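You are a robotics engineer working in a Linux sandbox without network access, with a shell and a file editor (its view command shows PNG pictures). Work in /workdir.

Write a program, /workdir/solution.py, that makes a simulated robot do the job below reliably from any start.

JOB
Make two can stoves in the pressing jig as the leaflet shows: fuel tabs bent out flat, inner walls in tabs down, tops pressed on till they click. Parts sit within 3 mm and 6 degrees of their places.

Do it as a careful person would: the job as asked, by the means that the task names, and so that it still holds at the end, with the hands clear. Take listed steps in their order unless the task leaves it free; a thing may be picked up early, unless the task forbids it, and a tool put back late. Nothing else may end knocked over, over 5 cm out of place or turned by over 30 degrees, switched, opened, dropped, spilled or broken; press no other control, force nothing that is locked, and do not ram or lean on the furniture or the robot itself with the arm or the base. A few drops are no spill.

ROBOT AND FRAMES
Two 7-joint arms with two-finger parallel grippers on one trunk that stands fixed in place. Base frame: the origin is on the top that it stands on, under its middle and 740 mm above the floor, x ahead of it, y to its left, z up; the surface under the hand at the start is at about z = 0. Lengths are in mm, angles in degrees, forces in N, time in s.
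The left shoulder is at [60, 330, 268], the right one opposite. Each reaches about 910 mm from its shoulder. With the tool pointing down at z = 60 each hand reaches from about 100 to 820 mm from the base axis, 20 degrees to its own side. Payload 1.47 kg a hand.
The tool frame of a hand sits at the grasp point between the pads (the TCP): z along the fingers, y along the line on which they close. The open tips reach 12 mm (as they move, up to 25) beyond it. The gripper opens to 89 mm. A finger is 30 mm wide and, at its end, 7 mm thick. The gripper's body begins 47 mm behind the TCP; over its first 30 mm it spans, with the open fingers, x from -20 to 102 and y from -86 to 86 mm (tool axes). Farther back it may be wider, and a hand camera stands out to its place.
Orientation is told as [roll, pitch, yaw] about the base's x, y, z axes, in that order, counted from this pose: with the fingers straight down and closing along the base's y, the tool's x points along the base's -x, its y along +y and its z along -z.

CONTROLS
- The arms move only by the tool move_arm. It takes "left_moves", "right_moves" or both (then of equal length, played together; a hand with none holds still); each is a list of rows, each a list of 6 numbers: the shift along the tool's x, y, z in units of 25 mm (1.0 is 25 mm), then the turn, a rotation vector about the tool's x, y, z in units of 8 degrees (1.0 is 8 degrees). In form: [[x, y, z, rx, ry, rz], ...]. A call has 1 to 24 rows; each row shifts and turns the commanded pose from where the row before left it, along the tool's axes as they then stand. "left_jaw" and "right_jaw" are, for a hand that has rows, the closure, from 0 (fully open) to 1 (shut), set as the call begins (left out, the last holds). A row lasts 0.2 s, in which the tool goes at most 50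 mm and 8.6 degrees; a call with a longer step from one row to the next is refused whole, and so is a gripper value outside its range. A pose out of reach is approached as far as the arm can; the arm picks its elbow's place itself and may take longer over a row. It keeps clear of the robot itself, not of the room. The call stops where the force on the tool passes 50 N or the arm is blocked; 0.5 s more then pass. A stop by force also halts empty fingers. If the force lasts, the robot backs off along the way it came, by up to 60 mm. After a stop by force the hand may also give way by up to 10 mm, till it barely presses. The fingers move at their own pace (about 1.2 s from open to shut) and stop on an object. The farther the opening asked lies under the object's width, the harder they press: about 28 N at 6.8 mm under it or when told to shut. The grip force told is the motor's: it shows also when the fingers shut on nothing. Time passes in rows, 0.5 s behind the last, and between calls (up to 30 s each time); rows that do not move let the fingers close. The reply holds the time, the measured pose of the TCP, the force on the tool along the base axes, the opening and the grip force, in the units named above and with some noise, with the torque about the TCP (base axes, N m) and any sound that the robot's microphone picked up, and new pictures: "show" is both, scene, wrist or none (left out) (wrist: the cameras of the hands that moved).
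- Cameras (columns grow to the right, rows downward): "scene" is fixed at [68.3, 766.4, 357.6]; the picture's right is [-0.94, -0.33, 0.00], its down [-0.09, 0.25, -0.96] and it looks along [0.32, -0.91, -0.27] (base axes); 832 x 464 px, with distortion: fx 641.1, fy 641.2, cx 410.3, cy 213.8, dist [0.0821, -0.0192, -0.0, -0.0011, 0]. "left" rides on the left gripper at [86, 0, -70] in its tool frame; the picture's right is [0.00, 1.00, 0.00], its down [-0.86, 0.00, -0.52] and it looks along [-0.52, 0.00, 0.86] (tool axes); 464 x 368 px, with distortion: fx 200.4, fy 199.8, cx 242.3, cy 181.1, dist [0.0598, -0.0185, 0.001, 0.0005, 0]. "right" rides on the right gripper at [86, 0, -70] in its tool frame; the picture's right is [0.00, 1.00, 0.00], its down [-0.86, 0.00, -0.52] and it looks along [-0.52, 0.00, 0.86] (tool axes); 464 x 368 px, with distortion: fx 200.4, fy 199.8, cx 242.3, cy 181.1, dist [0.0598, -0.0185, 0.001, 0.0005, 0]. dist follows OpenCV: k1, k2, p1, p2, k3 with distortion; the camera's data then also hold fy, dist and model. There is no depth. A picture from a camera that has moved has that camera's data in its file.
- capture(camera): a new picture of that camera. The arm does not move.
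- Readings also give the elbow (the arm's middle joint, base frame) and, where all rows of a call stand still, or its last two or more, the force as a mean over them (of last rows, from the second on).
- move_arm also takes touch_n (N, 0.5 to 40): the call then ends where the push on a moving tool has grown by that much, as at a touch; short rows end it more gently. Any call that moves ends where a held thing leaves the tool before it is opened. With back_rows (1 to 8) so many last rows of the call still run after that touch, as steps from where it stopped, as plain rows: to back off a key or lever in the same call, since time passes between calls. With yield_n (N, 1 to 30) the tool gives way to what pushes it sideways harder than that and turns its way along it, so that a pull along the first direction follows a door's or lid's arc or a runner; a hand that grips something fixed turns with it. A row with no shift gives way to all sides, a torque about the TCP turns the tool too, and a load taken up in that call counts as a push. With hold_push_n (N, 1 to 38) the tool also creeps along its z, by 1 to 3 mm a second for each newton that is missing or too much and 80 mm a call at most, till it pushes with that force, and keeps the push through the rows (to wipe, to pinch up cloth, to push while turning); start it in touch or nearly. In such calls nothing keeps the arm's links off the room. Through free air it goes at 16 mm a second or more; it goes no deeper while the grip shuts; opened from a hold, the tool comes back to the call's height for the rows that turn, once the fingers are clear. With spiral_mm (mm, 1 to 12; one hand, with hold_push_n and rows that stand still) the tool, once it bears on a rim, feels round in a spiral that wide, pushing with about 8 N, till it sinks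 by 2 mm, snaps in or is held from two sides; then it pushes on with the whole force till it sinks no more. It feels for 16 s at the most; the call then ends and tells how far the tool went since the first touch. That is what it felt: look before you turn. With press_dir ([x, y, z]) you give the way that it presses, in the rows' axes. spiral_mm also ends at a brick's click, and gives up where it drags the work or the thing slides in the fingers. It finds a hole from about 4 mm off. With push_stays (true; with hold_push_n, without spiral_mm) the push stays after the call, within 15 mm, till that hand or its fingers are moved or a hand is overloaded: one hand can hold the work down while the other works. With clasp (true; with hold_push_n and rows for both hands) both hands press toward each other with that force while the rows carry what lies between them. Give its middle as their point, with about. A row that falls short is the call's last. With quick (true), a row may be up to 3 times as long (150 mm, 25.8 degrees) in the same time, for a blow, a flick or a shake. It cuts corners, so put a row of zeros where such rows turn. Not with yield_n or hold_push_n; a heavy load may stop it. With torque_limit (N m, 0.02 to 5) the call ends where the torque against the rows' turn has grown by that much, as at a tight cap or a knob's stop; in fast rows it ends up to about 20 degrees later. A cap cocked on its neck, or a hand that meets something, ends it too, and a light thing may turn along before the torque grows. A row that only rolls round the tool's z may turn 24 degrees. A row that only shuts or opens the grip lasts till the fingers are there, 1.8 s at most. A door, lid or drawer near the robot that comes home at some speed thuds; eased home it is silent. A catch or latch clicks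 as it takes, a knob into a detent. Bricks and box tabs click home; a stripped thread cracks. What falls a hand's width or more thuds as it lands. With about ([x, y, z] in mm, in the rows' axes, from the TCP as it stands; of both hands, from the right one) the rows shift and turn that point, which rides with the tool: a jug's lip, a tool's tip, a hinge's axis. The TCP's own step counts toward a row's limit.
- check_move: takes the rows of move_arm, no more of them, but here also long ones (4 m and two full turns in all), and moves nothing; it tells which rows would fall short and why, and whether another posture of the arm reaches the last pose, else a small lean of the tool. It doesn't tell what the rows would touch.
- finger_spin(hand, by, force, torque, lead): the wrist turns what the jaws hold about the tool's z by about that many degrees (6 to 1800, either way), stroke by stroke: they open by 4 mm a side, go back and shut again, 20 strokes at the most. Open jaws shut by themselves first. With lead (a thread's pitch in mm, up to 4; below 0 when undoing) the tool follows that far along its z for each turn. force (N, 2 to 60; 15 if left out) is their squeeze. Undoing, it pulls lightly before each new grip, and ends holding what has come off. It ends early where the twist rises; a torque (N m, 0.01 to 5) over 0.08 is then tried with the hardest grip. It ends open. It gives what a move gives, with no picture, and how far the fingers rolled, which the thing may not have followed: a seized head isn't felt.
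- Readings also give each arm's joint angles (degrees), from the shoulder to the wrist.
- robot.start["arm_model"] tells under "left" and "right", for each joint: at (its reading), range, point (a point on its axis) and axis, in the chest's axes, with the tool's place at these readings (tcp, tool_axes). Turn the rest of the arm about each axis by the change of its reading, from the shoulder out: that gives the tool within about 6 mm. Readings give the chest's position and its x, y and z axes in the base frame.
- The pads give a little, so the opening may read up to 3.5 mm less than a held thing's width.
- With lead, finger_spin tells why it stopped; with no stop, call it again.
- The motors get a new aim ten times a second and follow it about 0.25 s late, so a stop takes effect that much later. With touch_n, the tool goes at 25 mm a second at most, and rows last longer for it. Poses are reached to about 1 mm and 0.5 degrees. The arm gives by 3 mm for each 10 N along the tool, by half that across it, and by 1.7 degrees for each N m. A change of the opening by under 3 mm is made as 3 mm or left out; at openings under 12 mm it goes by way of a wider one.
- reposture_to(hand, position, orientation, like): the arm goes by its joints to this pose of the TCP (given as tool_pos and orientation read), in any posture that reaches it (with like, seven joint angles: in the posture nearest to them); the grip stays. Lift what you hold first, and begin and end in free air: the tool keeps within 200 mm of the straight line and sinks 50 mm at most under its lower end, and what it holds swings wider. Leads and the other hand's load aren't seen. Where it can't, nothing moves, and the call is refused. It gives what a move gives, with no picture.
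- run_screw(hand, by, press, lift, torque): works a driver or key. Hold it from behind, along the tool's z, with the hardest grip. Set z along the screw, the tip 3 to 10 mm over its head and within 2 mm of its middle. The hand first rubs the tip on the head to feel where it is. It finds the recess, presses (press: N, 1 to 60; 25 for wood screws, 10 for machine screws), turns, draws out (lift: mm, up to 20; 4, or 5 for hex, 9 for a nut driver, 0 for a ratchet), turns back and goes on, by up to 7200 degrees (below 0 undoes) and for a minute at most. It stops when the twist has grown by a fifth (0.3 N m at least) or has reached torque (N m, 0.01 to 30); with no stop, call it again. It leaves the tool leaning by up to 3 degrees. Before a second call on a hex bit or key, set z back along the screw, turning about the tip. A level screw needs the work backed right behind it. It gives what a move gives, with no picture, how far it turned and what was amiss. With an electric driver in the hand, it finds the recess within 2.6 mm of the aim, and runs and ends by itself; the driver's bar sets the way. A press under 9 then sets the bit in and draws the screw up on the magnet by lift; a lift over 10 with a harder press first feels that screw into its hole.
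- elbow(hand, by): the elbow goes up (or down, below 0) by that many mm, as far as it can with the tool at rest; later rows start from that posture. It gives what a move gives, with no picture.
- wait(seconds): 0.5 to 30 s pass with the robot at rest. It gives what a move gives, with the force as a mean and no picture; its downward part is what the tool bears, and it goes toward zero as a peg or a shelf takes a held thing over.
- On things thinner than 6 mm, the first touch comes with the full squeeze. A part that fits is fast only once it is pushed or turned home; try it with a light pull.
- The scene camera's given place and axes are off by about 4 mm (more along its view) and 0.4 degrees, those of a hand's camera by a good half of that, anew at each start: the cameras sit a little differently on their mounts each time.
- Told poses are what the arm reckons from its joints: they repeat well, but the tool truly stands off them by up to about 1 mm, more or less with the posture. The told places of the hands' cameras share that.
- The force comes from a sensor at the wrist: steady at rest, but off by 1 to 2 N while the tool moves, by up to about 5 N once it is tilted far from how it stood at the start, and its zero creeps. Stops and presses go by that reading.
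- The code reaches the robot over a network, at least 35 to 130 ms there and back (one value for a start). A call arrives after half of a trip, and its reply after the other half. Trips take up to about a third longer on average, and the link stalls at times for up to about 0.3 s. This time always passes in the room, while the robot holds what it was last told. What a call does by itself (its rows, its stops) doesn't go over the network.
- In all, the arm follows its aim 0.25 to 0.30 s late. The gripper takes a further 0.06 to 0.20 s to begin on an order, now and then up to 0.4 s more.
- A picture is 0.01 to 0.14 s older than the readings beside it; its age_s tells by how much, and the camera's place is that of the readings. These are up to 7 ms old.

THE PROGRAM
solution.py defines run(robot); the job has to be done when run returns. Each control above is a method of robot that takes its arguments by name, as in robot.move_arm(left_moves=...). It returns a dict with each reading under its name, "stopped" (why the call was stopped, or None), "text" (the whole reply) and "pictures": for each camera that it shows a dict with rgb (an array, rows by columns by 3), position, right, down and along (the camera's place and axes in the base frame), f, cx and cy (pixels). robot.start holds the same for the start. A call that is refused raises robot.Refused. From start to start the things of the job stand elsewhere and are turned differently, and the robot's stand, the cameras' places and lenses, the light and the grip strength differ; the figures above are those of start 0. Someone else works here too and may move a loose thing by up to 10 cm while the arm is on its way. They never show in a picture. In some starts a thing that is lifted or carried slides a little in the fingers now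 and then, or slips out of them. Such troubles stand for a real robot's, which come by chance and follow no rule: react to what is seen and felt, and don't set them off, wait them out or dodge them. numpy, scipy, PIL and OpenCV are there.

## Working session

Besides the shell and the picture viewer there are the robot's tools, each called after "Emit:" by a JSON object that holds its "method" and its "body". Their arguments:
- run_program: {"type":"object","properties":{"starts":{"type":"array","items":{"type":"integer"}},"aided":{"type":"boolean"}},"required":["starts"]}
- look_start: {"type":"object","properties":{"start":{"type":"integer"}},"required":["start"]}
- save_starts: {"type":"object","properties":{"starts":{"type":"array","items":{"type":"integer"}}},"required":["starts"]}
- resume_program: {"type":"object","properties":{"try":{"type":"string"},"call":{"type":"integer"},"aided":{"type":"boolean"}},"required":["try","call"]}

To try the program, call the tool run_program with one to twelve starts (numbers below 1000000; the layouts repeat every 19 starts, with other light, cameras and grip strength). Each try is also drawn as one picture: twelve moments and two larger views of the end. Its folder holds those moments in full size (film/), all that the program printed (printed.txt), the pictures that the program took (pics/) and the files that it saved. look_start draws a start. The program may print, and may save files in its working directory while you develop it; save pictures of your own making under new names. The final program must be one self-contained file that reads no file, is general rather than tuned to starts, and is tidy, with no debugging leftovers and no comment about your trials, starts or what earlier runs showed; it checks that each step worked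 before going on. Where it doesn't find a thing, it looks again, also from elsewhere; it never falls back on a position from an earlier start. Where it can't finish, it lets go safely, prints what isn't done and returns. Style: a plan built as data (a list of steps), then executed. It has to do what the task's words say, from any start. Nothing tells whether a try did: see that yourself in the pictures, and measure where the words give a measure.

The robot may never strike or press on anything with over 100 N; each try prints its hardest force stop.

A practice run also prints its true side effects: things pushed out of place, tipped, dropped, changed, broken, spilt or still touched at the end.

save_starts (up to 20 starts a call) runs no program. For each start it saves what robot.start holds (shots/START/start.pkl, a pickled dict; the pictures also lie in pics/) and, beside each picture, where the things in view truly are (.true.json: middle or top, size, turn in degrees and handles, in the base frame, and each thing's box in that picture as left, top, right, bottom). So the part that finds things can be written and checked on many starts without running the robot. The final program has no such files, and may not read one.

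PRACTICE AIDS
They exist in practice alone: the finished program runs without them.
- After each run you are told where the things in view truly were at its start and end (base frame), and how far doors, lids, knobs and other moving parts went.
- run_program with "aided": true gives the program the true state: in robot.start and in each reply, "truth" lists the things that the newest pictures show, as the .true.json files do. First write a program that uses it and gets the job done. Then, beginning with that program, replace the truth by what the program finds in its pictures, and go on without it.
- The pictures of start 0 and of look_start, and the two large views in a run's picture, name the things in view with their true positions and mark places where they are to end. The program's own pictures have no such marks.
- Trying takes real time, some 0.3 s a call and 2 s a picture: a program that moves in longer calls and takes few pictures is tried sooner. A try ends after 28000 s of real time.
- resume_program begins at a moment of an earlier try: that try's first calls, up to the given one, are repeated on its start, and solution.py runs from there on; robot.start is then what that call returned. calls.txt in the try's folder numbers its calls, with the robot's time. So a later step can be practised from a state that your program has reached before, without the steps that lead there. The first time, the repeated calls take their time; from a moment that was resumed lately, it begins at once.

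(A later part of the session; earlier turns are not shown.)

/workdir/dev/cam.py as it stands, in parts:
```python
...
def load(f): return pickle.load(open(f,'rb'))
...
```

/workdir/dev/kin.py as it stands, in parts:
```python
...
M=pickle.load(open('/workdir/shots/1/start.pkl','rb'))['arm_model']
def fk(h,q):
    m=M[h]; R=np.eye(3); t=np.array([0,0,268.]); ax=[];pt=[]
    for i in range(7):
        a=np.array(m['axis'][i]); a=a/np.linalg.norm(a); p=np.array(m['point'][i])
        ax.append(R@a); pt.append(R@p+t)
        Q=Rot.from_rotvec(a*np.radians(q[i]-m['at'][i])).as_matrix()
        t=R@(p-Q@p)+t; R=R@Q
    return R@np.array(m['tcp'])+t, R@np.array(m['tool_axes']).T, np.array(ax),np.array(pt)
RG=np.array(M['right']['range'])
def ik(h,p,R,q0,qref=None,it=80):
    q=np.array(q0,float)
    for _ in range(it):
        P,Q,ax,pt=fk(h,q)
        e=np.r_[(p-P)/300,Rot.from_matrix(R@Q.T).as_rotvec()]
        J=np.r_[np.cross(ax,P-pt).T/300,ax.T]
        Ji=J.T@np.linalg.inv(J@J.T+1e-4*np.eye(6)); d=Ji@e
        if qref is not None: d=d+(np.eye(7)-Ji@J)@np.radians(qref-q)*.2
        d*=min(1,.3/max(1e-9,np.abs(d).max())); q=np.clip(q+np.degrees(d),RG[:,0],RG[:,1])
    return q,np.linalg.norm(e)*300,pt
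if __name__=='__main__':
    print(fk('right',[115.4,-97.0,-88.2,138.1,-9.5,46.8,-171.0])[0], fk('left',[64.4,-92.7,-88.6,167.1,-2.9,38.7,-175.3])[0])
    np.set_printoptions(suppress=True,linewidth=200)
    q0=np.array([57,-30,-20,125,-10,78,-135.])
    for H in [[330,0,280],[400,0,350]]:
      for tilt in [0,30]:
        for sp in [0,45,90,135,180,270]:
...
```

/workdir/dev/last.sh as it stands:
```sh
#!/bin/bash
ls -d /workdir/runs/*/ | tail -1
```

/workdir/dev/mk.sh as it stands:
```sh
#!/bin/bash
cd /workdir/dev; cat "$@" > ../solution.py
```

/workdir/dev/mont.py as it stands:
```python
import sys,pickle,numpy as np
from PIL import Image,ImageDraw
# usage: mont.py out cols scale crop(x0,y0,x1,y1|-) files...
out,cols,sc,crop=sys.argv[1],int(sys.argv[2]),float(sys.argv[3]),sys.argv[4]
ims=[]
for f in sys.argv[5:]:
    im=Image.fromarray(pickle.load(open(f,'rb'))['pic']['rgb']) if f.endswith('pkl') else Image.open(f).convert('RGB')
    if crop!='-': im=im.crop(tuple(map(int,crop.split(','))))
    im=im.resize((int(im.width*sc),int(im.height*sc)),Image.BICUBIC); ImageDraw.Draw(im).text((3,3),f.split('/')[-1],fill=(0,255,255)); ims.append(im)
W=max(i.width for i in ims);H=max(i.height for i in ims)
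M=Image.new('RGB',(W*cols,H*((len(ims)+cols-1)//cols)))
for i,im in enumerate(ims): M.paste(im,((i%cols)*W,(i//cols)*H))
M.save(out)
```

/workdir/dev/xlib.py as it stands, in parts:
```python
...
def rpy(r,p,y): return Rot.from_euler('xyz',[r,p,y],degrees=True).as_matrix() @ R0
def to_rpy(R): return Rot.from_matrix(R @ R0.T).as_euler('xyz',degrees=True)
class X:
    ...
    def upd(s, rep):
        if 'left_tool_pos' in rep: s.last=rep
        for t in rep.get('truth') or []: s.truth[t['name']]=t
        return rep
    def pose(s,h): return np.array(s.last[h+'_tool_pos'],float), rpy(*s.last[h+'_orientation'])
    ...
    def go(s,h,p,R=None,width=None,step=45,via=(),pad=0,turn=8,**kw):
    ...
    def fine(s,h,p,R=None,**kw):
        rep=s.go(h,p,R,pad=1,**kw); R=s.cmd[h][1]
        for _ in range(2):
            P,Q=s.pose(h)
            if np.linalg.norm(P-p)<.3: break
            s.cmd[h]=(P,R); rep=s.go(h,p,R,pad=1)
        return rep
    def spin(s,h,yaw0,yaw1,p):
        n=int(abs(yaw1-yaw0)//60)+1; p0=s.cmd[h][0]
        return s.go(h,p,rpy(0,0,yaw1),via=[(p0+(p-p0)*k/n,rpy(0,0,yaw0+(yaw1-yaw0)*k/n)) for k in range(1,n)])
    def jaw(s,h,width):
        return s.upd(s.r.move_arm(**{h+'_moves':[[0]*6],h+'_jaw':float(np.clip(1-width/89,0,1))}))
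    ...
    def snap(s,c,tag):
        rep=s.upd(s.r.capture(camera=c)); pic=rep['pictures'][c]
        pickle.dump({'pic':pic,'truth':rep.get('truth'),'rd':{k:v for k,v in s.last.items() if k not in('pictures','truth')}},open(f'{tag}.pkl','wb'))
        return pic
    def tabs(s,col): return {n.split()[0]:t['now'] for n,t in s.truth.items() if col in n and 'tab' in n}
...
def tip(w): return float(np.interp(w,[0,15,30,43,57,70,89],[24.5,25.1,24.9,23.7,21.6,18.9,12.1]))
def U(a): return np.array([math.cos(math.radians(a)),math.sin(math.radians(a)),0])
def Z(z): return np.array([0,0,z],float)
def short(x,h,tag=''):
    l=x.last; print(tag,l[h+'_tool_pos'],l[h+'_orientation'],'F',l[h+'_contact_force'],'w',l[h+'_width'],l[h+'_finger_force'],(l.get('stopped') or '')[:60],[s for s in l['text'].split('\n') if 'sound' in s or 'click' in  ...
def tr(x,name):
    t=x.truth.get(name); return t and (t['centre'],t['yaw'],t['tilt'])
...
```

Emit:
{"method": "resume_program", "body": {"try": "runs/011_start1", "call": 33, "aided": true}}

```text
start 1: the program ran to its end; ended at 197 s after 135 calls; force stops 0; side effects: slim wall yellow is still touched; picture: runs/017_start1/film.png
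truly, at the start (base frame, mm): green can bottom middle [441.0, -251.0, 23.0], turned -166.0 degrees; green inner wall middle [265.0, 85.0, 27.0], turned 90.0 degrees; yellow can bottom middle [439.0, -84.0, 23.0], turned -2.0 degrees; yellow inner wall middle [265.0, -295.0, 27.0], turned 90.0 degrees; green can top middle [345.0, 169.0, 27.0], turned 165.0 degrees; yellow can top middle [335.0, -405.0, 27.0], turned -90.0 degrees; three dot green fuel tab middle [257.0, 105.0, 42.0], turned to 25.0 degrees (shut 0.0, open 90.0); one dot green fuel tab middle [251.0, 68.0, 42.0], turned to 25.0 degrees (shut 0.0, open 90.0); one dot yellow fuel tab middle [252.0, -312.0, 42.0], turned to 25.0 degrees (shut 0.0, open 90.0); pressing jig middle [335.0, -105.0, 24.0], turned -90.0 degrees; stove leaflet middle [611.0, -79.0, 133.0], turned -91.0 degrees; stove making board middle [335.0, -105.0, 15.0], turned -90.0 degrees
truly, at the end (base frame, mm): green can bottom middle [441.0, -251.0, 23.0], turned -166.0 degrees; green inner wall middle [265.0, 85.0, 27.0], turned 90.0 degrees; yellow can bottom middle [439.0, -84.0, 23.0], turned -2.0 degrees; yellow inner wall middle [365.0, 45.0, 58.0], turned 172.0 degrees; green can top middle [345.0, 169.0, 27.0], turned 165.0 degrees; yellow can top middle [335.0, -405.0, 27.0], turned -90.0 degrees; two dot yellow fuel tab middle [365.0, 23.0, 43.0], turned to 25.0 degrees (shut 0.0, open 90.0); three dot yellow fuel tab middle [347.0, 56.0, 43.0], turned to 25.0 degrees (shut 0.0, open 90.0); one dot yellow fuel tab middle [384.0, 56.0, 44.0], turned to 25.0 degrees (shut 0.0, open 90.0); one dot green fuel tab middle [251.0, 68.0, 42.0], turned to 25.0 degrees (shut 0.0, open 90.0); pressing jig middle [335.0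, -105.0, 24.0], turned -90.0 degrees; stove making board middle [335.0, -105.0, 15.0], turned -90.0 degrees; stove leaflet middle [611.0, -79.0, 133.0], turned -91.0 degrees; checked dish towel middle [636.0, 352.0, 24.0], its own corners [[645.0, 220.0, 1.0], [587.0, 319.0, 1.0], [707.0, 468.0, 1.0], [688.0, 312.0, 14.0]], 19% lying open; green camp t-shirt middle [596.0, -535.0, 35.0], its own corners (two of the hem, then the upper outer ends) [[677.0, -539.0, 2.0], [601.0, -558.0, 1.0], [580.0, -436.0, 1.0], [657.0, -608.0, 3.0]], the middle of its top edge [504.0, -482.0, 2.0], 17% lying open
truly, parts that move: three dot green fuel tab turns from 0 (shut) to 90 (open) degrees: 25 at the start, 25 to 25 on the way, 25 at the end; one dot green fuel tab turns from 0 (shut) to 90 (open) degrees: 25 at the start, 25 to 25 on the way, 25 at the end; one dot yellow fuel tab turns from 0 (shut) to 90 (open) degrees: 25 at the start, 25 to 25 on the way, 25 at the end; two dot green fuel tab turns from 0 (shut) to 90 (open) degrees: 25 at the start, 25 to 25 on the way, 25 at the end; three dot yellow fuel tab turns from 0 (shut) to 90 (open) degrees: 25 at the start, 25 to 25 on the way, 25 at the end; two dot yellow fuel tab turns from 0 (shut) to 90 (open) degrees: 25 at the start, 25 to 25 on the way, 25 at the end
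2 20.1  1.5] [ 0.  19.8  0.9] [0.0, -0.4, 0.2] True
peck 20.3 [ 0.  21.   2.3] [ 0.2 20.8 -0.3] [0.3, -0.2, 1.1] True
peck 20.7 [-0.4 20.5  1.4] [-0.3 20.6 -0.2] [0.0, -0.2, 0.9] True
peck 21.1 [ 0.8 20.8  1.1] [ 0.8 20.4 -0.4] [0.0, -0.2, 1.0] True
peck 21.5 [-0.3 21.6  1.1] [-0.2 21.  -0.3] [-0.2, -0.1, 1.2] True
peck 21.9 [ 0.2 22.7  1.5] [ 0.3 22.9 -3.4] [0.0, 0.3, 0.2] False
peck 22.3 [ 0.  22.   1.4] [-0.1 21.8 -0.2] [-0.1, -0.1, 1.1] True
peck 22.7 [-0.7 23.   2.2] [-0.3 23.4 -3.4] [-0.2, -0.1, 0.2] False
peck 23.1 [-0.4 23.4  1. ] [ 0.  23.2 -3.7] [-0.2, 0.1, 0.3] False
peck 23.5 [-0.2 23.5  1.5] [ 0.  23.9 -2.7] [-0.3, 0.0, 0.1] False
peck 23.9 [-0.2 24.1  1.5] [-0.1 24.3 -3.7] [-0.3, 0.1, 0.2] False
peck 24.3 [ 0.7 24.   1.2] [ 1.1 24.2 -3.7] [-0.2, 0.1, 0.2] False
peck 24.7 [-0.3 24.5  1.5] [ 0.3 25.1 -2.9] [-0.2, 0.0, 0.2] False
peck 25.1 [-0.1 24.3  2. ] [ 0.1 24.9 -3.6] [-0.4, 0.0, 0.1] False
(([365.0, 45.0, 58.0], 172.0, 180), {'one': 25.0, 'three': 25.0, 'two': 25.0})
.........................................................................................................................................................................................................................................................................................................................................................................................................................................................................................................................................................................................................................................................................................................................................................................................................................................................................................................................................................................................................................................................................................................................................................................................................................................................................................................................................................................................................................................................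...................................................................................................
```

```bash
cd /workdir; d=$(dev/last.sh); cat $d/printed.txt | cut -c1-150
```

```text
(([338.0, -102.0, 57.0], -4.0, 180), {'one': 25.0})
 [400.0, -91.6, 150.6] [4.7, 2.0, 2.7] F [0.0, 0.2, 0.0] w 65.5 0.1  []
4 42.8 8.5 (([338.0, -102.0, 57.0], -4.0, 180), {'one': 25.0, 'three': 25.0})
8 42.5 12.3 (([338.0, -102.0, 57.0], -4.0, 180), {'one': 25.0, 'three': 25.0})
12 42.8 16.2 (([338.0, -102.0, 57.0], -4.0, 180), {'one': 25.0, 'three': 25.0})
16 42.5 20.1 (([338.0, -102.0, 57.0], -4.0, 180), {'one': 25.0, 'three': 25.0})
20 42.5 24.2 (([338.0, -103.0, 57.0], -4.0, 180), {'one': 25.0, 'three': 25.0})
0 42.5 4.2 (([338.0, -102.0, 57.0], -4.0, 180), {'one': 25.0, 'three': 25.0, 'two': 25.0})
side 26.0 [-0.4 26.2 -3.4] [0.1, -0.2, 0.1] [0.15, -0.19, 0.15]
side 25.5 [ 0.2 24.9 -3.5] [0.2, -0.1, 0.1] [0.14, -0.14, 0.12]
side 25.0 [ 0.1 24.9 -3.5] [0.2, -0.1, 0.2] [0.16, -0.14, 0.15]
side 24.5 [ 0.1 24.9 -3.5] [0.2, -0.2, 0.1] [0.21, -0.15, 0.13]
side 24.0 [-0.6 23.8 -3.4] [0.2, -0.3, 0.1] [0.18, -0.23, 0.17]
side 23.5 [-0.5 23.9 -3.4] [0.2, -0.2, 0.1] [0.19, -0.2, 0.13]
side 23.0 [ 0.1 23.  -3.5] [0.1, 0.1, 0.2] [0.04, 0.09, 0.11]
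side 22.5 [ 0.  23.  -3.5] [0.0, 0.1, 0.1] [0.05, 0.1, 0.09]
side 22.0 [ 0.5 22.5 -3.7] [0.0, 1.8, 0.1] [-0.12, 1.55, 0.15]
(([366.0, 43.0, 53.0], 172.0, 179), {'one': 25.0, 'three': 25.0, 'two': 25.0})
peck 19.5 [ 0.  18.7  2.2] [ 0.1 18.7  0.7] [0.1, 0.0, 0.4] True
peck 19.9 [ 0.2 20.1  1.5] [ 0.  19.8  0.9] [0.0, -0.4, 0.2] True
peck 20.3 [ 0.  21.   2.3] [ 0.2 20.8 -0.3] [0.3, -0.2, 1.1] True
peck 20.7 [-0.4 20.5  1.4] [-0.3 20.6 -0.2] [0.0, -0.2, 0.9] True
peck 21.1 [ 0.8 20.8  1.1] [ 0.8 20.4 -0.4] [0.0, -0.2, 1.0] True
peck 21.5 [-0.3 21.6  1.1] [-0.2 21.  -0.3] [-0.2, -0.1, 1.2] True
peck 21.9 [ 0.2 22.7  1.5] [ 0.3 22.9 -3.4] [0.0, 0.3, 0.2] False
peck 22.3 [ 0.  22.   1.4] [-0.1 21.8 -0.2] [-0.1, -0.1, 1.1] True
peck 22.7 [-0.7 23.   2.2] [-0.3 23.4 -3.4] [-0.2, -0.1, 0.2] False
peck 23.1 [-0.4 23.4  1. ] [ 0.  23.2 -3.7] [-0.2, 0.1, 0.3] False
peck 23.5 [-0.2 23.5  1.5] [ 0.  23.9 -2.7] [-0.3, 0.0, 0.1] False
peck 23.9 [-0.2 24.1  1.5] [-0.1 24.3 -3.7] [-0.3, 0.1, 0.2] False
peck 24.3 [ 0.7 24.   1.2] [ 1.1 24.2 -3.7] [-0.2, 0.1, 0.2] False
peck 24.7 [-0.3 24.5  1.5] [ 0.3 25.1 -2.9] [-0.2, 0.0, 0.2] False
peck 25.1 [-0.1 24.3  2. ] [ 0.1 24.9 -3.6] [-0.4, 0.0, 0.1] False
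(([365.0, 45.0, 58.0], 172.0, 180), {'one': 25.0, 'three': 25.0, 'two': 25.0})
......................................................................................................................................................
```

```bash
cd /workdir/dev
cat > e13.py <<'E'
def run(robot):
    x=X(robot); h='left'; N='yellow inner wall'
    def T():
        x.snap(h,'t'); return tr(x,N),x.tabs('yellow')
    J=np.array([335,-105,0.]); g=11+tip(43)
    x.snap(h,'d0'); print(T()); short(x,h)
    S=J+[30,190,0]; base=39; cur=3
    for k,(name,rel,al,push,ov) in enumerate([('two',0,28,9,3),('one',120,28,11,2),('three',240,24,9,3)]):
        c=np.array(x.truth[N]['centre'])*[1,1,0]
        a=x.truth[N]['yaw']+98.6+rel; yaw=(a+90+30)%360-30
        x.spin(h,cur,yaw,c+Z(130)); x.fine(h,c+Z(base+g),step=10); x.jaw(h,20); short(x,h); print(T())
        x.go(h,c+Z(120)); cur=yaw
        V=J+[-55,0,0]; d=0
        y=90; print('--',name,y,al)
        def P(e,z,al):
            Q=Rot.from_rotvec(np.cross(Z(1),U(d))*np.radians(-al)).as_matrix()
            return V+U(d)*e+Z(39+z)+Q@(-U(d)*21.4+Z(g)), Q@rpy(0,0,y)
        x.spin(h,cur,y,P(ov,50,0)[0]); cur=y; x.go(h,*P(ov,30,al)); x.go(h,*P(ov,5,al),step=12,pad=3); print(T()); short(x,h)
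        f0=np.array(x.last[h+'_contact_force']); e=ov; z=0; p0=P(0,0,al)[0]
        for j in range(22):
            rep=x.go(h,*P(e,z,al),step=2,pad=2); p=x.pose(h)[0]-p0; f=np.array(rep[h+'_mean force'])-f0; H=-f@U(d); F=f[2]
            print(j,'cmd',round(e,1),round(z,1),'at',p.round(1),'H',round(H,1),'F',round(F,1),T()[1][name] if j%2==0 or j>6 else '')
            z-=np.clip((push+(4 if j>17 else 0)-F)/2.3*.8,-1,1.5); e-=np.clip((H-1)/1.5*.6,-.7,.7)
            if p[2]<-8: break
        x.snap(h,f'c{k}')
        x.go(h,*P(e,20,al),step=10); x.go(h,*P(e,30,0)); print(T()); short(x,h)
        base=9; x.spin(h,cur,30,S+Z(39+g+40)); cur=30; x.go(h,S+Z(base+g+4),step=10); x.go(h,S+Z(base+g-6),step=2,touch_n=1.5); short(x,h); x.jaw(h,62); x.go(h,S+Z(130)); print(T())
    print('.'*1500)
E
./mk.sh xlib.py e13.py
```

```text
(no output)
```

Emit:
{"method": "resume_program", "body": {"try": "runs/011_start1", "call": 33, "aided": true}}

```text
start 1: the program crashed; ended at 72 s after 30 calls; force stops 0; side effects: slim wall yellow is still touched; picture: runs/018_start1/film.png
truly, at the start (base frame, mm): green can bottom middle [441.0, -251.0, 23.0], turned -166.0 degrees; green inner wall middle [265.0, 85.0, 27.0], turned 90.0 degrees; yellow can bottom middle [439.0, -84.0, 23.0], turned -2.0 degrees; yellow inner wall middle [265.0, -295.0, 27.0], turned 90.0 degrees; green can top middle [345.0, 169.0, 27.0], turned 165.0 degrees; yellow can top middle [335.0, -405.0, 27.0], turned -90.0 degrees; three dot green fuel tab middle [257.0, 105.0, 42.0], turned to 25.0 degrees (shut 0.0, open 90.0); one dot green fuel tab middle [251.0, 68.0, 42.0], turned to 25.0 degrees (shut 0.0, open 90.0); one dot yellow fuel tab middle [252.0, -312.0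, 42.0], turned to 25.0 degrees (shut 0.0, open 90.0); pressing jig middle [335.0, -105.0, 24.0], turned -90.0 degrees; stove leaflet middle [611.0, -79.0, 133.0], turned -91.0 degrees; stove making board middle [335.0, -105.0, 15.0], turned -90.0 degrees
truly, at the end (base frame, mm): green can bottom middle [441.0, -251.0, 23.0], turned -166.0 degrees; green inner wall middle [265.0, 85.0, 27.0], turned 90.0 degrees; yellow can bottom middle [439.0, -84.0, 23.0], turned -2.0 degrees; yellow inner wall middle [269.0, -102.0, 82.0], turned -96.0 degrees; green can top middle [345.0, 169.0, 27.0], turned 165.0 degrees; yellow can top middle [335.0, -405.0, 27.0], turned -90.0 degrees; three dot yellow fuel tab middle [264.0, -122.0, 65.0], turned to 25.0 degrees (shut 0.0, open 90.0); two dot yellow fuel tab middle [295.0, -102.0, 75.0], turned to 25.0 degrees (shut 0.0, open 90.0); one dot yellow fuel tab middle [263.0, -85.0, 64.0], turned to 25.0 degrees (shut 0.0, open 90.0); pressing jig middle [335.0, -105.0, 24.0], turned -90.0 degrees; stove making board middle [335.0, -105.0, 15.0], turned -90.0 degrees; one dot green fuel tab middle [251.0, 68.0, 42.0], turned to 25.0 degrees (shut 0.0, open 90.0); three dot green fuel tab middle [257.0, 105.0, 42.0], turned to 25.0 degrees (shut 0.0, open 90.0); stove leaflet middle [611.0, -79.0, 133.0], turned -91.0 degrees; green camp t-shirt middle [596.0, -535.0, 35.0], its own corners (two of the hem, then the upper outer ends) [[677.0, -539.0, 2.0], [601.0, -558.0, 1.0], [580.0, -436.0, 1.0], [657.0, -608.0, 3.0]], the middle of its top edge [504.0, -482.0, 2.0], 17% lying open
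truly, parts that move: three dot green fuel tab turns from 0 (shut) to 90 (open) degrees: 25 at the start, 25 to 25 on the way, 25 at the end; one dot green fuel tab turns from 0 (shut) to 90 (open) degrees: 25 at the start, 25 to 25 on the way, 25 at the end; one dot yellow fuel tab turns from 0 (shut) to 90 (open) degrees: 25 at the start, 25 to 25 on the way, 25 at the end; two dot green fuel tab turns from 0 (shut) to 90 (open) degrees: 25 at the start, 25 to 25 on the way, 25 at the end; three dot yellow fuel tab turns from 0 (shut) to 90 (open) degrees: 25 at the start, 25 to 25 on the way, 25 at the end; two dot yellow fuel tab turns from 0 (shut) to 90 (open) degrees: 25 at the start, 25 to 25 on the way, 25 at the end
(([338.0, -102.0, 57.0], -4.0, 180), {'one': 25.0})
 [400.0, -91.6, 150.6] [4.7, 2.0, 2.7] F [0.0, 0.2, 0.0] w 65.5 0.1  []
 [338.0, -102.5, 73.8] [-0.3, -0.2, -175.8] F [0.2, -0.1, 0.0] w 42.5 27.9  []
(([338.0, -102.0, 57.0], -4.0, 180), {'one': 25.0, 'three': 25.0, 'two': 25.0})
-- two 90 28
SHORT left 19.3 14.2 [175.3, -55.6, -91.0, 124.1, -73.9, 76.6, 27.6]
SHORT left 43.2 14.1 [175.3, -54.4, -91.7, 124.2, -73.3, 75.5, 27.4]
(([260.0, -104.0, 91.0], -98.0, 166), {'one': 25.0, 'three': 25.0, 'two': 25.0})
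 [255.6, -104.7, 107.1] [-13.9, 0.1, 89.9] F [0.5, 0.0, -0.1] w 42.5 28.1  []
SHORT left 46.4 13.0 [175.0, -53.8, -92.0, 125.0, -74.4, 74.9, 29.1]
0 cmd 3 0 at [13.   1.6 45.3] H 0.6 F 0.2 25.0
SHORT left 47.8 13.0 [175.0, -53.8, -92.0, 125.0, -74.4, 74.9, 29.1]
1 cmd 3.2 -1.5 at [12.9  1.6 45.3] H 0.6 F 0.2 
SHORT left 47.4 11.8 [175.2, -54.1, -92.1, 125.5, -76.1, 75.4, 30.7]
2 cmd 3.3 -3.0 at [15.2  2.  42.8] H 0.5 F 0.2 25.0
SHORT left 48.0 11.2 [175.3, -54.9, -91.9, 125.7, -77.4, 76.0, 31.3]
3 cmd 3.5 -4.5 at [16.3  1.3 41.7] H 0.5 F 0.2 
SHORT left 48.6 11.3 [175.4, -54.9, -92.2, 125.6, -77.4, 76.0, 31.7]
4 cmd 3.7 -6.0 at [17.   1.7 40.7] H 0.6 F 0.2 25.0
SHORT left 49.2 10.7 [175.2, -55.5, -91.9, 126.1, -78.7, 76.4, 32.4]
5 cmd 3.9 -7.5 at [18.1  2.1 39.5] H 0.7 F 0.2 
SHORT left 49.7 10.2 [175.3, -55.2, -92.2, 126.4, -79.3, 76.2, 33.4]
Traceback (most recent call last):
  File "solution.py", line 92, in run
    rep=x.go(h,*P(e,z,al),step=2,pad=2); p=x.pose(h)[0]-p0; f=np.array(rep[h+'_mean force'])-f0; H=-f@U(d); F=f[2]
                                                                       ~~~^^^^^^^^^^^^^^^^^
KeyError: 'left_mean force'
```

```bash
cd /workdir; d=$(dev/last.sh); cat $d/printed.txt | cut -c1-130
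```

```text
(([338.0, -102.0, 57.0], -4.0, 180), {'one': 25.0})
 [400.0, -91.6, 150.6] [4.7, 2.0, 2.7] F [0.0, 0.2, 0.0] w 65.5 0.1  []
 [338.0, -102.5, 73.8] [-0.3, -0.2, -175.8] F [0.2, -0.1, 0.0] w 42.5 27.9  []
(([338.0, -102.0, 57.0], -4.0, 180), {'one': 25.0, 'three': 25.0, 'two': 25.0})
-- two 90 28
SHORT left 19.3 14.2 [175.3, -55.6, -91.0, 124.1, -73.9, 76.6, 27.6]
SHORT left 43.2 14.1 [175.3, -54.4, -91.7, 124.2, -73.3, 75.5, 27.4]
(([260.0, -104.0, 91.0], -98.0, 166), {'one': 25.0, 'three': 25.0, 'two': 25.0})
 [255.6, -104.7, 107.1] [-13.9, 0.1, 89.9] F [0.5, 0.0, -0.1] w 42.5 28.1  []
SHORT left 46.4 13.0 [175.0, -53.8, -92.0, 125.0, -74.4, 74.9, 29.1]
0 cmd 3 0 at [13.   1.6 45.3] H 0.6 F 0.2 25.0
SHORT left 47.8 13.0 [175.0, -53.8, -92.0, 125.0, -74.4, 74.9, 29.1]
1 cmd 3.2 -1.5 at [12.9  1.6 45.3] H 0.6 F 0.2 
SHORT left 47.4 11.8 [175.2, -54.1, -92.1, 125.5, -76.1, 75.4, 30.7]
2 cmd 3.3 -3.0 at [15.2  2.  42.8] H 0.5 F 0.2 25.0
SHORT left 48.0 11.2 [175.3, -54.9, -91.9, 125.7, -77.4, 76.0, 31.3]
3 cmd 3.5 -4.5 at [16.3  1.3 41.7] H 0.5 F 0.2 
SHORT left 48.6 11.3 [175.4, -54.9, -92.2, 125.6, -77.4, 76.0, 31.7]
4 cmd 3.7 -6.0 at [17.   1.7 40.7] H 0.6 F 0.2 25.0
SHORT left 49.2 10.7 [175.2, -55.5, -91.9, 126.1, -78.7, 76.4, 32.4]
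5 cmd 3.9 -7.5 at [18.1  2.1 39.5] H 0.7 F 0.2 
SHORT left 49.7 10.2 [175.3, -55.2, -92.2, 126.4, -79.3, 76.2, 33.4]
Traceback (most recent call last):
  File "solution.py", line 92, in run
    rep=x.go(h,*P(e,z,al),step=2,pad=2); p=x.pose(h)[0]-p0; f=np.array(rep[h+'_mean force'])-f0; H=-f@U(d); F=f[2]
                                                                       ~~~^^^^^^^^^^^^^^^^^
KeyError: 'left_mean force'
```

```bash
cd /workdir/dev; python3 -c "
import pickle,numpy as np
np.set_printoptions(suppress=True,precision=3,linewidth=160)
s=pickle.load(open('/workdir/shots/1/start.pkl','rb'))
M=s['arm_model']
for h in ('left','right'):
    print(h)
    for k,v in M[h].items(): print(k,np.array(v) if not isinstance(v,str) else v)
print({k:v for k,v in M.items() if k not in('left','right')})
print(s.keys())
for i in range(19):
    s=pickle.load(open(f'/workdir/shots/{i}/start.pkl','rb')); print(i,s['left_tool_pos'],s['right_tool_pos'],s['left_joint angles'],s['right_joint angles'],s['chest position'])
"; python3 mont.py ../pics/t.png 1 1 - ../runs/018_start1/film.png
```

```text
left
at [  48.15  -15.25   -9.72  117.16   -2.63   77.92 -140.73]
range [[-175.  175.]
 [-116.  118.]
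 [-175.  175.]
 [  -3.  181.]
 [-175.  175.]
 [ -95.  178.]
 [-175.  175.]]
point [[ 60.  330.    0. ]
 [ 60.  330.    0. ]
 [  8.6 387.4 282.7]
 [ 48.5 356.1 296.3]
 [322.4 136.4 300.2]
 [322.4 136.4 300.2]
 [381.2  88.3 203.2]]
axis [[ 0.     0.    -1.   ]
 [ 0.745  0.667  0.   ]
 [ 0.175 -0.196 -0.965]
 [ 0.625  0.779 -0.044]
 [-0.756  0.62   0.21 ]
 [ 0.634  0.774  0.001]
 [ 0.    -0.001  1.   ]]
slides [False False False False False False False]
tcp [381.2  88.4  53.4]
tool_axes [[-1.     0.001  0.   ]
 [ 0.001  1.     0.001]
 [ 0.     0.001 -1.   ]]
right
at [  71.12  -48.86  -39.15  126.75  -28.47   94.28 -139.38]
range [[-175.  175.]
 [-116.  118.]
 [-175.  175.]
 [  -3.  181.]
 [-175.  175.]
 [ -95.  178.]
 [-175.  175.]]
point [[  60.  -330.     0. ]
 [  60.  -330.     0. ]
 [ -11.4 -538.8  192.8]
 [  28.6 -524.2  223.5]
 [ 308.  -333.1  316.9]
 [ 308.  -333.1  316.9]
 [ 365.7 -283.6  219.9]]
axis [[ 0.     0.     1.   ]
 [-0.946  0.324  0.   ]
 [-0.244 -0.713  0.658]
 [-0.6    0.644  0.475]
 [ 0.757  0.649  0.074]
 [-0.651  0.759  0.   ]
 [-0.    -0.    -1.   ]]
slides [False False False False False False False]
tcp [ 365.6 -283.6   70.1]
tool_axes [[-1. -0.  0.]
 [-0.  1. -0.]
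 [-0. -0. -1.]]
{}
dict_keys(['stopped', 'text', 'clock', 'left_tool_pos', 'left_orientation', 'left_contact_force', 'left_moment', 'left_width', 'left_finger_force', 'left_joint angles', 'left_elbow', 'right_tool_pos', 'right_orientation', 'right_contact_force', 'right_moment', 'right_width', 'right_finger_force', 'right_joint angles', 'right_elbow', 'chest position', 'chest axes', 'pictures', 'arm_model'])
0 [402.7, 228.7, 270.4] [378.4, -102.4, 299.4] [80.9, -40.7, -50.0, 130.7, -30.5, 79.8, -135.1] [47.7, -17.4, -10.5, 122.6, -3.2, 74.5, -141.5] [-0.0, -0.2, 267.9]
1 [381.1, 88.5, 321.3] [365.9, -283.4, 338.0] [48.2, -15.3, -9.7, 117.2, -2.6, 77.9, -140.7] [71.1, -48.9, -39.1, 126.7, -28.5, 94.3, -139.4] [0.1, -0.0, 267.9]
2 [409.3, 216.9, 323.5] [432.7, -165.0, 255.0] [37.2, -22.7, -15.6, 122.7, -6.1, 79.4, -156.1] [83.0, -22.3, -52.2, 125.4, -18.7, 69.8, -140.3] [0.1, 0.1, 268.1]
3 [426.5, 256.1, 282.0] [372.0, -123.1, 338.9] [73.2, -34.3, -49.2, 126.9, -25.8, 78.4, -145.0] [61.3, -22.3, -22.4, 118.8, -8.4, 82.0, -138.4] [-0.1, 0.1, 268.0]
4 [459.7, 373.1, 257.1] [388.2, -50.5, 320.2] [-61.6, -22.4, 48.8, 126.2, 17.8, 69.9, 158.7] [36.2, -9.4, 3.8, 112.0, 0.6, 77.4, -140.1] [-0.1, 0.1, 267.9]
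5 [370.3, 277.6, 334.5] [389.0, -41.2, 318.4] [71.8, -47.7, -39.8, 126.7, -28.4, 93.0, -139.1] [36.8, -8.1, 4.1, 110.9, 0.6, 77.2, -139.4] [0.0, -0.1, 268.0]
6 [437.5, 151.3, 278.1] [437.9, -148.5, 257.9] [40.0, -11.8, -13.4, 120.8, -2.8, 70.8, -152.2] [83.5, -18.3, -52.1, 123.0, -15.2, 69.2, -141.6] [0.1, -0.0, 267.9]
7 [341.6, 191.4, 340.8] [384.3, -72.3, 333.1] [68.5, -38.4, -29.2, 126.8, -17.6, 88.0, -134.5] [39.3, -12.6, -0.8, 113.0, -0.1, 79.6, -141.5] [-0.0, 0.2, 268.0]
8 [379.5, 345.6, 290.9] [462.6, -8.7, 353.0] [-53.2, -41.9, 37.2, 134.0, 24.0, 82.1, 152.8] [25.9, 7.9, 14.1, 87.1, -1.9, 85.2, -140.1] [-0.1, 0.1, 267.9]
9 [440.5, 141.3, 262.2] [358.6, -158.5, 359.2] [39.9, -10.0, -12.6, 121.8, -2.4, 68.0, -151.7] [64.3, -29.2, -25.4, 119.6, -12.0, 87.2, -137.4] [-0.1, 0.1, 267.9]
10 [371.4, 123.3, 318.0] [347.6, -180.0, 337.1] [61.1, -22.6, -22.7, 122.5, -8.7, 78.6, -138.3] [61.2, -33.8, -24.4, 126.4, -13.3, 85.2, -138.3] [0.1, -0.1, 267.9]
11 [382.5, 259.8, 308.6] [451.1, -103.0, 283.3] [80.2, -49.6, -45.5, 128.6, -33.1, 90.7, -133.3] [30.2, -5.1, -0.1, 113.5, -0.1, 71.5, -149.8] [0.1, 0.0, 267.9]
12 [477.2, 370.3, 258.1] [492.4, -25.7, 255.9] [-58.6, -16.8, 48.0, 123.2, 13.4, 68.7, 163.4] [17.1, 10.9, 19.9, 99.6, -4.0, 70.1, -142.0] [0.0, 0.1, 268.1]
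13 [426.5, 180.5, 281.4] [360.1, -155.1, 325.0] [38.9, -16.4, -14.8, 124.4, -4.3, 71.5, -153.9] [60.7, -28.7, -23.6, 125.5, -11.3, 81.2, -138.5] [-0.2, 0.1, 267.9]
14 [432.2, 165.5, 282.8] [413.8, -207.7, 264.6] [39.5, -14.1, -14.0, 122.2, -3.6, 71.6, -153.0] [79.3, -33.0, -49.5, 129.3, -25.4, 75.1, -138.2] [0.2, 0.1, 268.1]
15 [394.3, 243.1, 327.2] [376.9, -104.6, 320.3] [65.3, -35.1, -37.3, 124.6, -20.5, 85.0, -144.7] [52.8, -18.3, -14.8, 119.7, -4.8, 78.1, -140.4] [-0.1, 0.1, 268.2]
16 [462.2, 28.1, 360.1] [361.0, -289.7, 312.4] [26.3, 5.4, 11.3, 89.0, -1.1, 85.6, -142.2] [70.2, -51.8, -40.2, 131.8, -30.7, 92.0, -138.7] [0.1, 0.1, 268.1]
17 [414.7, 205.3, 269.7] [435.6, -158.6, 295.2] [37.8, -20.3, -16.1, 129.5, -5.9, 70.2, -155.3] [86.4, -23.3, -52.4, 118.8, -18.8, 76.5, -139.0] [-0.0, 0.2, 268.0]
18 [374.6, 271.8, 326.0] [388.6, -51.6, 343.3] [79.5, -51.5, -43.5, 126.9, -32.7, 94.6, -134.0] [36.2, -9.4, 3.7, 108.2, 0.6, 81.1, -140.2] [0.1, -0.1, 268.0]
```

View /workdir/pics/t.png

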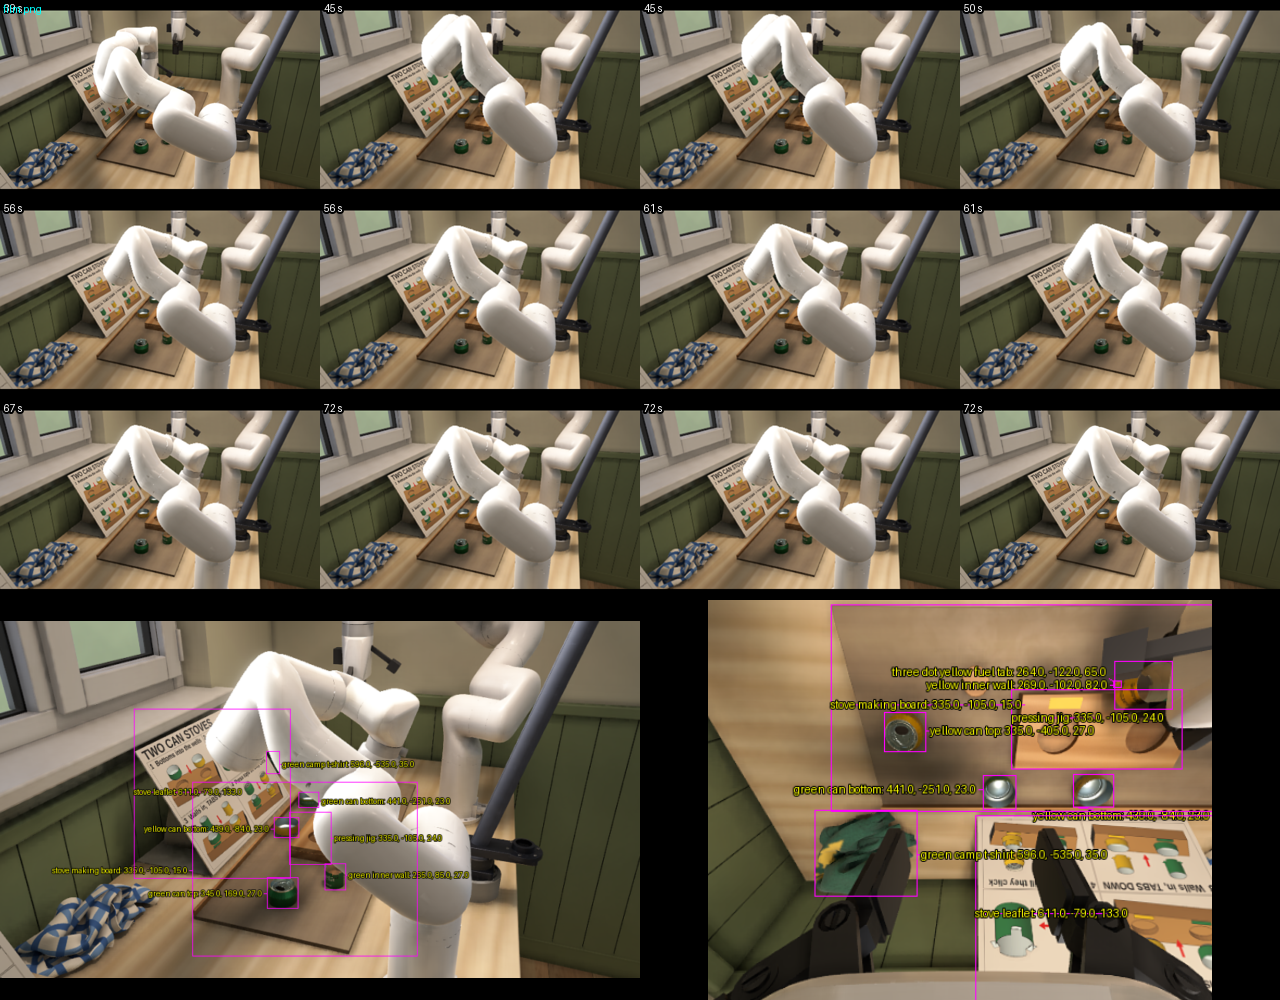

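```bash
cd /workdir/dev; python3 - <<'E'
import pickle
M=pickle.load(open('/workdir/shots/1/start.pkl','rb'))['arm_model']
open('model.py','w').write('MODEL='+repr(M)+'\n')
s=open('xlib.py').read()
s=s.replace("    def jaw(s,h,width):","""    def to(s,h,p,R):
        q,e=natural(h,p,R)
        rep=s.upd(s.r.reposture_to(hand=h,position=[float(v) for v in p],orientation=[float(v) for v in to_rpy(R)],like=[float(v) for v in q]))
        s.cmd[h]=(np.array(p,float),R); print('to',q.round(),round(e,1),rep[h+'_joint angles'],(s.pose(h)[0]-p).round(1),rep['clock'],rep['stopped'])
        return rep
    def jaw(s,h,width):""")
s+='''
def fk(h,q):
    m=MODEL[h]; R=np.eye(3); t=np.array([0,0,268.]); ax=[];pt=[]
    for i in range(7):
        a=np.array(m['axis'][i]); a=a/np.linalg.norm(a); p=np.array(m['point'][i])
        ax.append(R@a); pt.append(R@p+t)
        Q=Rot.from_rotvec(a*np.radians(q[i]-m['at'][i])).as_matrix()
        t=R@(p-Q@p)+t; R=R@Q
    return R@np.array(m['tcp'])+t, R@np.array(m['tool_axes']).T, np.array(ax),np.array(pt)
def natural(h,p,R):
    RG=np.array(MODEL[h]['range']); sg=1 if h=='left' else -1
    w=p-R[:,2]*150; az=-np.degrees(np.arctan2(sg*w[1]-330,w[0]-60)); best=None
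    for q7 in(-120,0,120):
        q=np.array([az,0,0,120,0,70,q7],float)
        for _ in range(40):
            P,Q,ax,pt=fk(h,q)
            e=np.r_[(p-P)/300,Rot.from_matrix(R@Q.T).as_rotvec()]
            J=np.r_[np.cross(ax,P-pt).T/300,ax.T]
            Ji=J.T@np.linalg.inv(J@J.T+1e-4*np.eye(6)); g=np.zeros(7); g[2]=-np.radians(q[2])
            d=Ji@e+(np.eye(7)-Ji@J)@g*.5
            d*=min(1,.5/max(1e-9,np.abs(d).max())); q=np.clip(q+np.degrees(d),RG[:,0],RG[:,1])
        c=np.linalg.norm(e)*300
        if best is None or c<best[1]-1: best=(q,c)
    return best
'''
open('xlib.py','w').write(s)
s=open('e13.py').read()
s=s.replace("x.spin(h,cur,yaw,c+Z(130));","x.to(h,c+Z(150),rpy(0,0,yaw));").replace("yaw=(a+90+30)%360-30","yaw=(a+90)%360").replace("x.go(h,c+Z(120)); cur=yaw","x.go(h,c+Z(150))")
s=s.replace("x.spin(h,cur,y,P(ov,50,0)[0]); cur=y; x.go(h,*P(ov,30,al));","x.to(h,*P(ov,90,al));").replace("x.go(h,*P(e,20,al),step=10); x.go(h,*P(e,30,0));","x.go(h,*P(e,20,al),step=10); x.go(h,*P(e,90,al));").replace("x.spin(h,cur,30,S+Z(39+g+40)); cur=30;","x.to(h,S+Z(150),rpy(0,0,30));")
open('e13.py','w').write(s)
E
./mk.sh model.py xlib.py e13.py
```

```text
(no output)
```

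Emit:
{"method": "resume_program", "body": {"try": "runs/011_start1", "call": 33, "aided": true}}

```text
start 1: the program ran to its end; ended at 191 s after 156 calls; force stops 0; side effects: none; picture: runs/019_start1/film.png
truly, at the start (base frame, mm): green can bottom middle [441.0, -251.0, 23.0], turned -166.0 degrees; green inner wall middle [265.0, 85.0, 27.0], turned 90.0 degrees; yellow can bottom middle [439.0, -84.0, 23.0], turned -2.0 degrees; yellow inner wall middle [265.0, -295.0, 27.0], turned 90.0 degrees; green can top middle [345.0, 169.0, 27.0], turned 165.0 degrees; yellow can top middle [335.0, -405.0, 27.0], turned -90.0 degrees; three dot green fuel tab middle [257.0, 105.0, 42.0], turned to 25.0 degrees (shut 0.0, open 90.0); one dot green fuel tab middle [251.0, 68.0, 42.0], turned to 25.0 degrees (shut 0.0, open 90.0); one dot yellow fuel tab middle [252.0, -312.0, 42.0], turned to 25.0 degrees (shut 0.0, open 90.0); pressing jig middle [335.0, -105.0, 24.0], turned -90.0 degrees; stove leaflet middle [611.0, -79.0, 133.0], turned -91.0 degrees; stove making board middle [335.0, -105.0, 15.0], turned -90.0 degrees
truly, at the end (base frame, mm): green can bottom middle [441.0, -251.0, 23.0], turned -166.0 degrees; green inner wall middle [265.0, 85.0, 27.0], turned 90.0 degrees; yellow can bottom middle [439.0, -84.0, 23.0], turned -2.0 degrees; yellow inner wall middle [365.0, 85.0, 27.0], turned -38.0 degrees; green can top middle [345.0, 169.0, 27.0], turned 165.0 degrees; yellow can top middle [335.0, -405.0, 27.0], turned -90.0 degrees; three dot yellow fuel tab middle [378.0, 65.0, 16.0], turned to 102.0 degrees (shut 0.0, open 90.0); one dot yellow fuel tab middle [342.0, 85.0, 16.0], turned to 102.0 degrees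 (shut 0.0, open 90.0); two dot green fuel tab middle [287.0, 82.0, 42.0], turned to 25.0 degrees (shut 0.0, open 90.0); three dot green fuel tab middle [257.0, 105.0, 42.0], turned to 25.0 degrees (shut 0.0, open 90.0); one dot green fuel tab middle [252.0, 68.0, 42.0], turned to 25.0 degrees (shut 0.0, open 90.0); pressing jig middle [337.0, -106.0, 24.0], turned -90.0 degrees; stove making board middle [335.0, -105.0, 15.0], turned -90.0 degrees; stove leaflet middle [611.0, -79.0, 133.0], turned -91.0 degrees; checked dish towel middle [636.0, 352.0, 24.0], its own corners [[645.0, 220.0, 1.0], [587.0, 319.0, 1.0], [707.0, 468.0, 1.0], [688.0, 312.0, 14.0]], 19% lying open; green camp t-shirt middle [596.0, -535.0, 35.0], its own corners (two of the hem, then the upper outer ends) [[677.0, -539.0, 2.0], [601.0, -558.0, 1.0], [580.0, -436.0, 1.0], [657.0, -608.0, 3.0]], the middle of its top edge [504.0, -482.0, 2.0], 17% lying open
truly, parts that move: three dot green fuel tab turns from 0 (shut) to 90 (open) degrees: 25 at the start, 25 to 25 on the way, 25 at the end; one dot green fuel tab turns from 0 (shut) to 90 (open) degrees: 25 at the start, 25 to 25 on the way, 25 at the end; one dot yellow fuel tab turns from 0 (shut) to 90 (open) degrees: 25 at the start, 25 to 102 on the way, 102 at the end; two dot green fuel tab turns from 0 (shut) to 90 (open) degrees: 25 at the start, 25 to 25 on the way, 25 at the end; three dot yellow fuel tab turns from 0 (shut) to 90 (open) degrees: 25 at the start, 25 to 102 on the way, 102 at the end; two dot yellow fuel tab turns from 0 (shut) to 90 (open) degrees: 25 at the start, 25 to 102 on the way, 102 at the end
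F 9.4 25.0
10 cmd 1.3 -4.8 at [ 2.2 -1.3 -0.3] H 1.6 F 9.3 25.0
11 cmd 1.0 -4.7 at [ 0.8 -0.8 -2.8] H 0.6 F 4.1 30.8
12 cmd 1.2 -6.2 at [ 0.9 -1.1 -3.2] H 0.2 F 5.0 34.0
13 cmd 1.5 -7.6 at [ 1.7 -0.8 -5.1] H 0.9 F 4.5 54.1
14 cmd 1.6 -9.1 at [ 1.7 -1.3 -6.3] H 0.2 F 5.7 54.1
15 cmd 1.9 -10.3 at [ 1.8 -1.7 -6.8] H 1.5 F 7.3 54.1
16 cmd 1.7 -10.9 at [ 1.7 -1.8 -6.8] H 1.4 F 7.2 54.1
17 cmd 1.5 -11.5 at [ 0.8 -1.7 -8. ] H 0.7 F 7.8 54.1
18 cmd 1.6 -11.9 at [  0.7   0.2 -12.5] H 2.3 F 2.2 54.1
(([253.0, -104.0, 137.0], 24.0, 155), {'one': 102.0, 'three': 54.1, 'two': 102.0})
 [246.5, -104.7, 152.0] [-24.0, 0.0, 90.1] F [-0.3, -0.2, 0.1] w 42.5 28.0  []
to [  39.   -9.    0.  140.    0.   49. -111.] 0.0 [41.6, -8.8, -2.8, 140.3, -0.5, 48.4, -110.6] [ 0.1 -0.2  0.1] 184.6 None
 [364.7, 85.0, 43.5] [-0.1, 0.0, 30.2] F [-0.3, -0.1, 0.4] w 42.5 27.7 stopped in row 4 (left hand): the force on the tool changed  []
(([365.0, 85.0, 27.0], -38.0, 180), {'one': 102.0, 'three': 102.0, 'two': 102.0})
.........................................................................................................................................................................................................................................................................................................................................................................................................................................................................................................................................................................................................................................................................................................................................................................................................................................................................................................................................................................................................................................................................................................................................................................................................................................................................................................................................................................................................................................................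...................................................................................................
```

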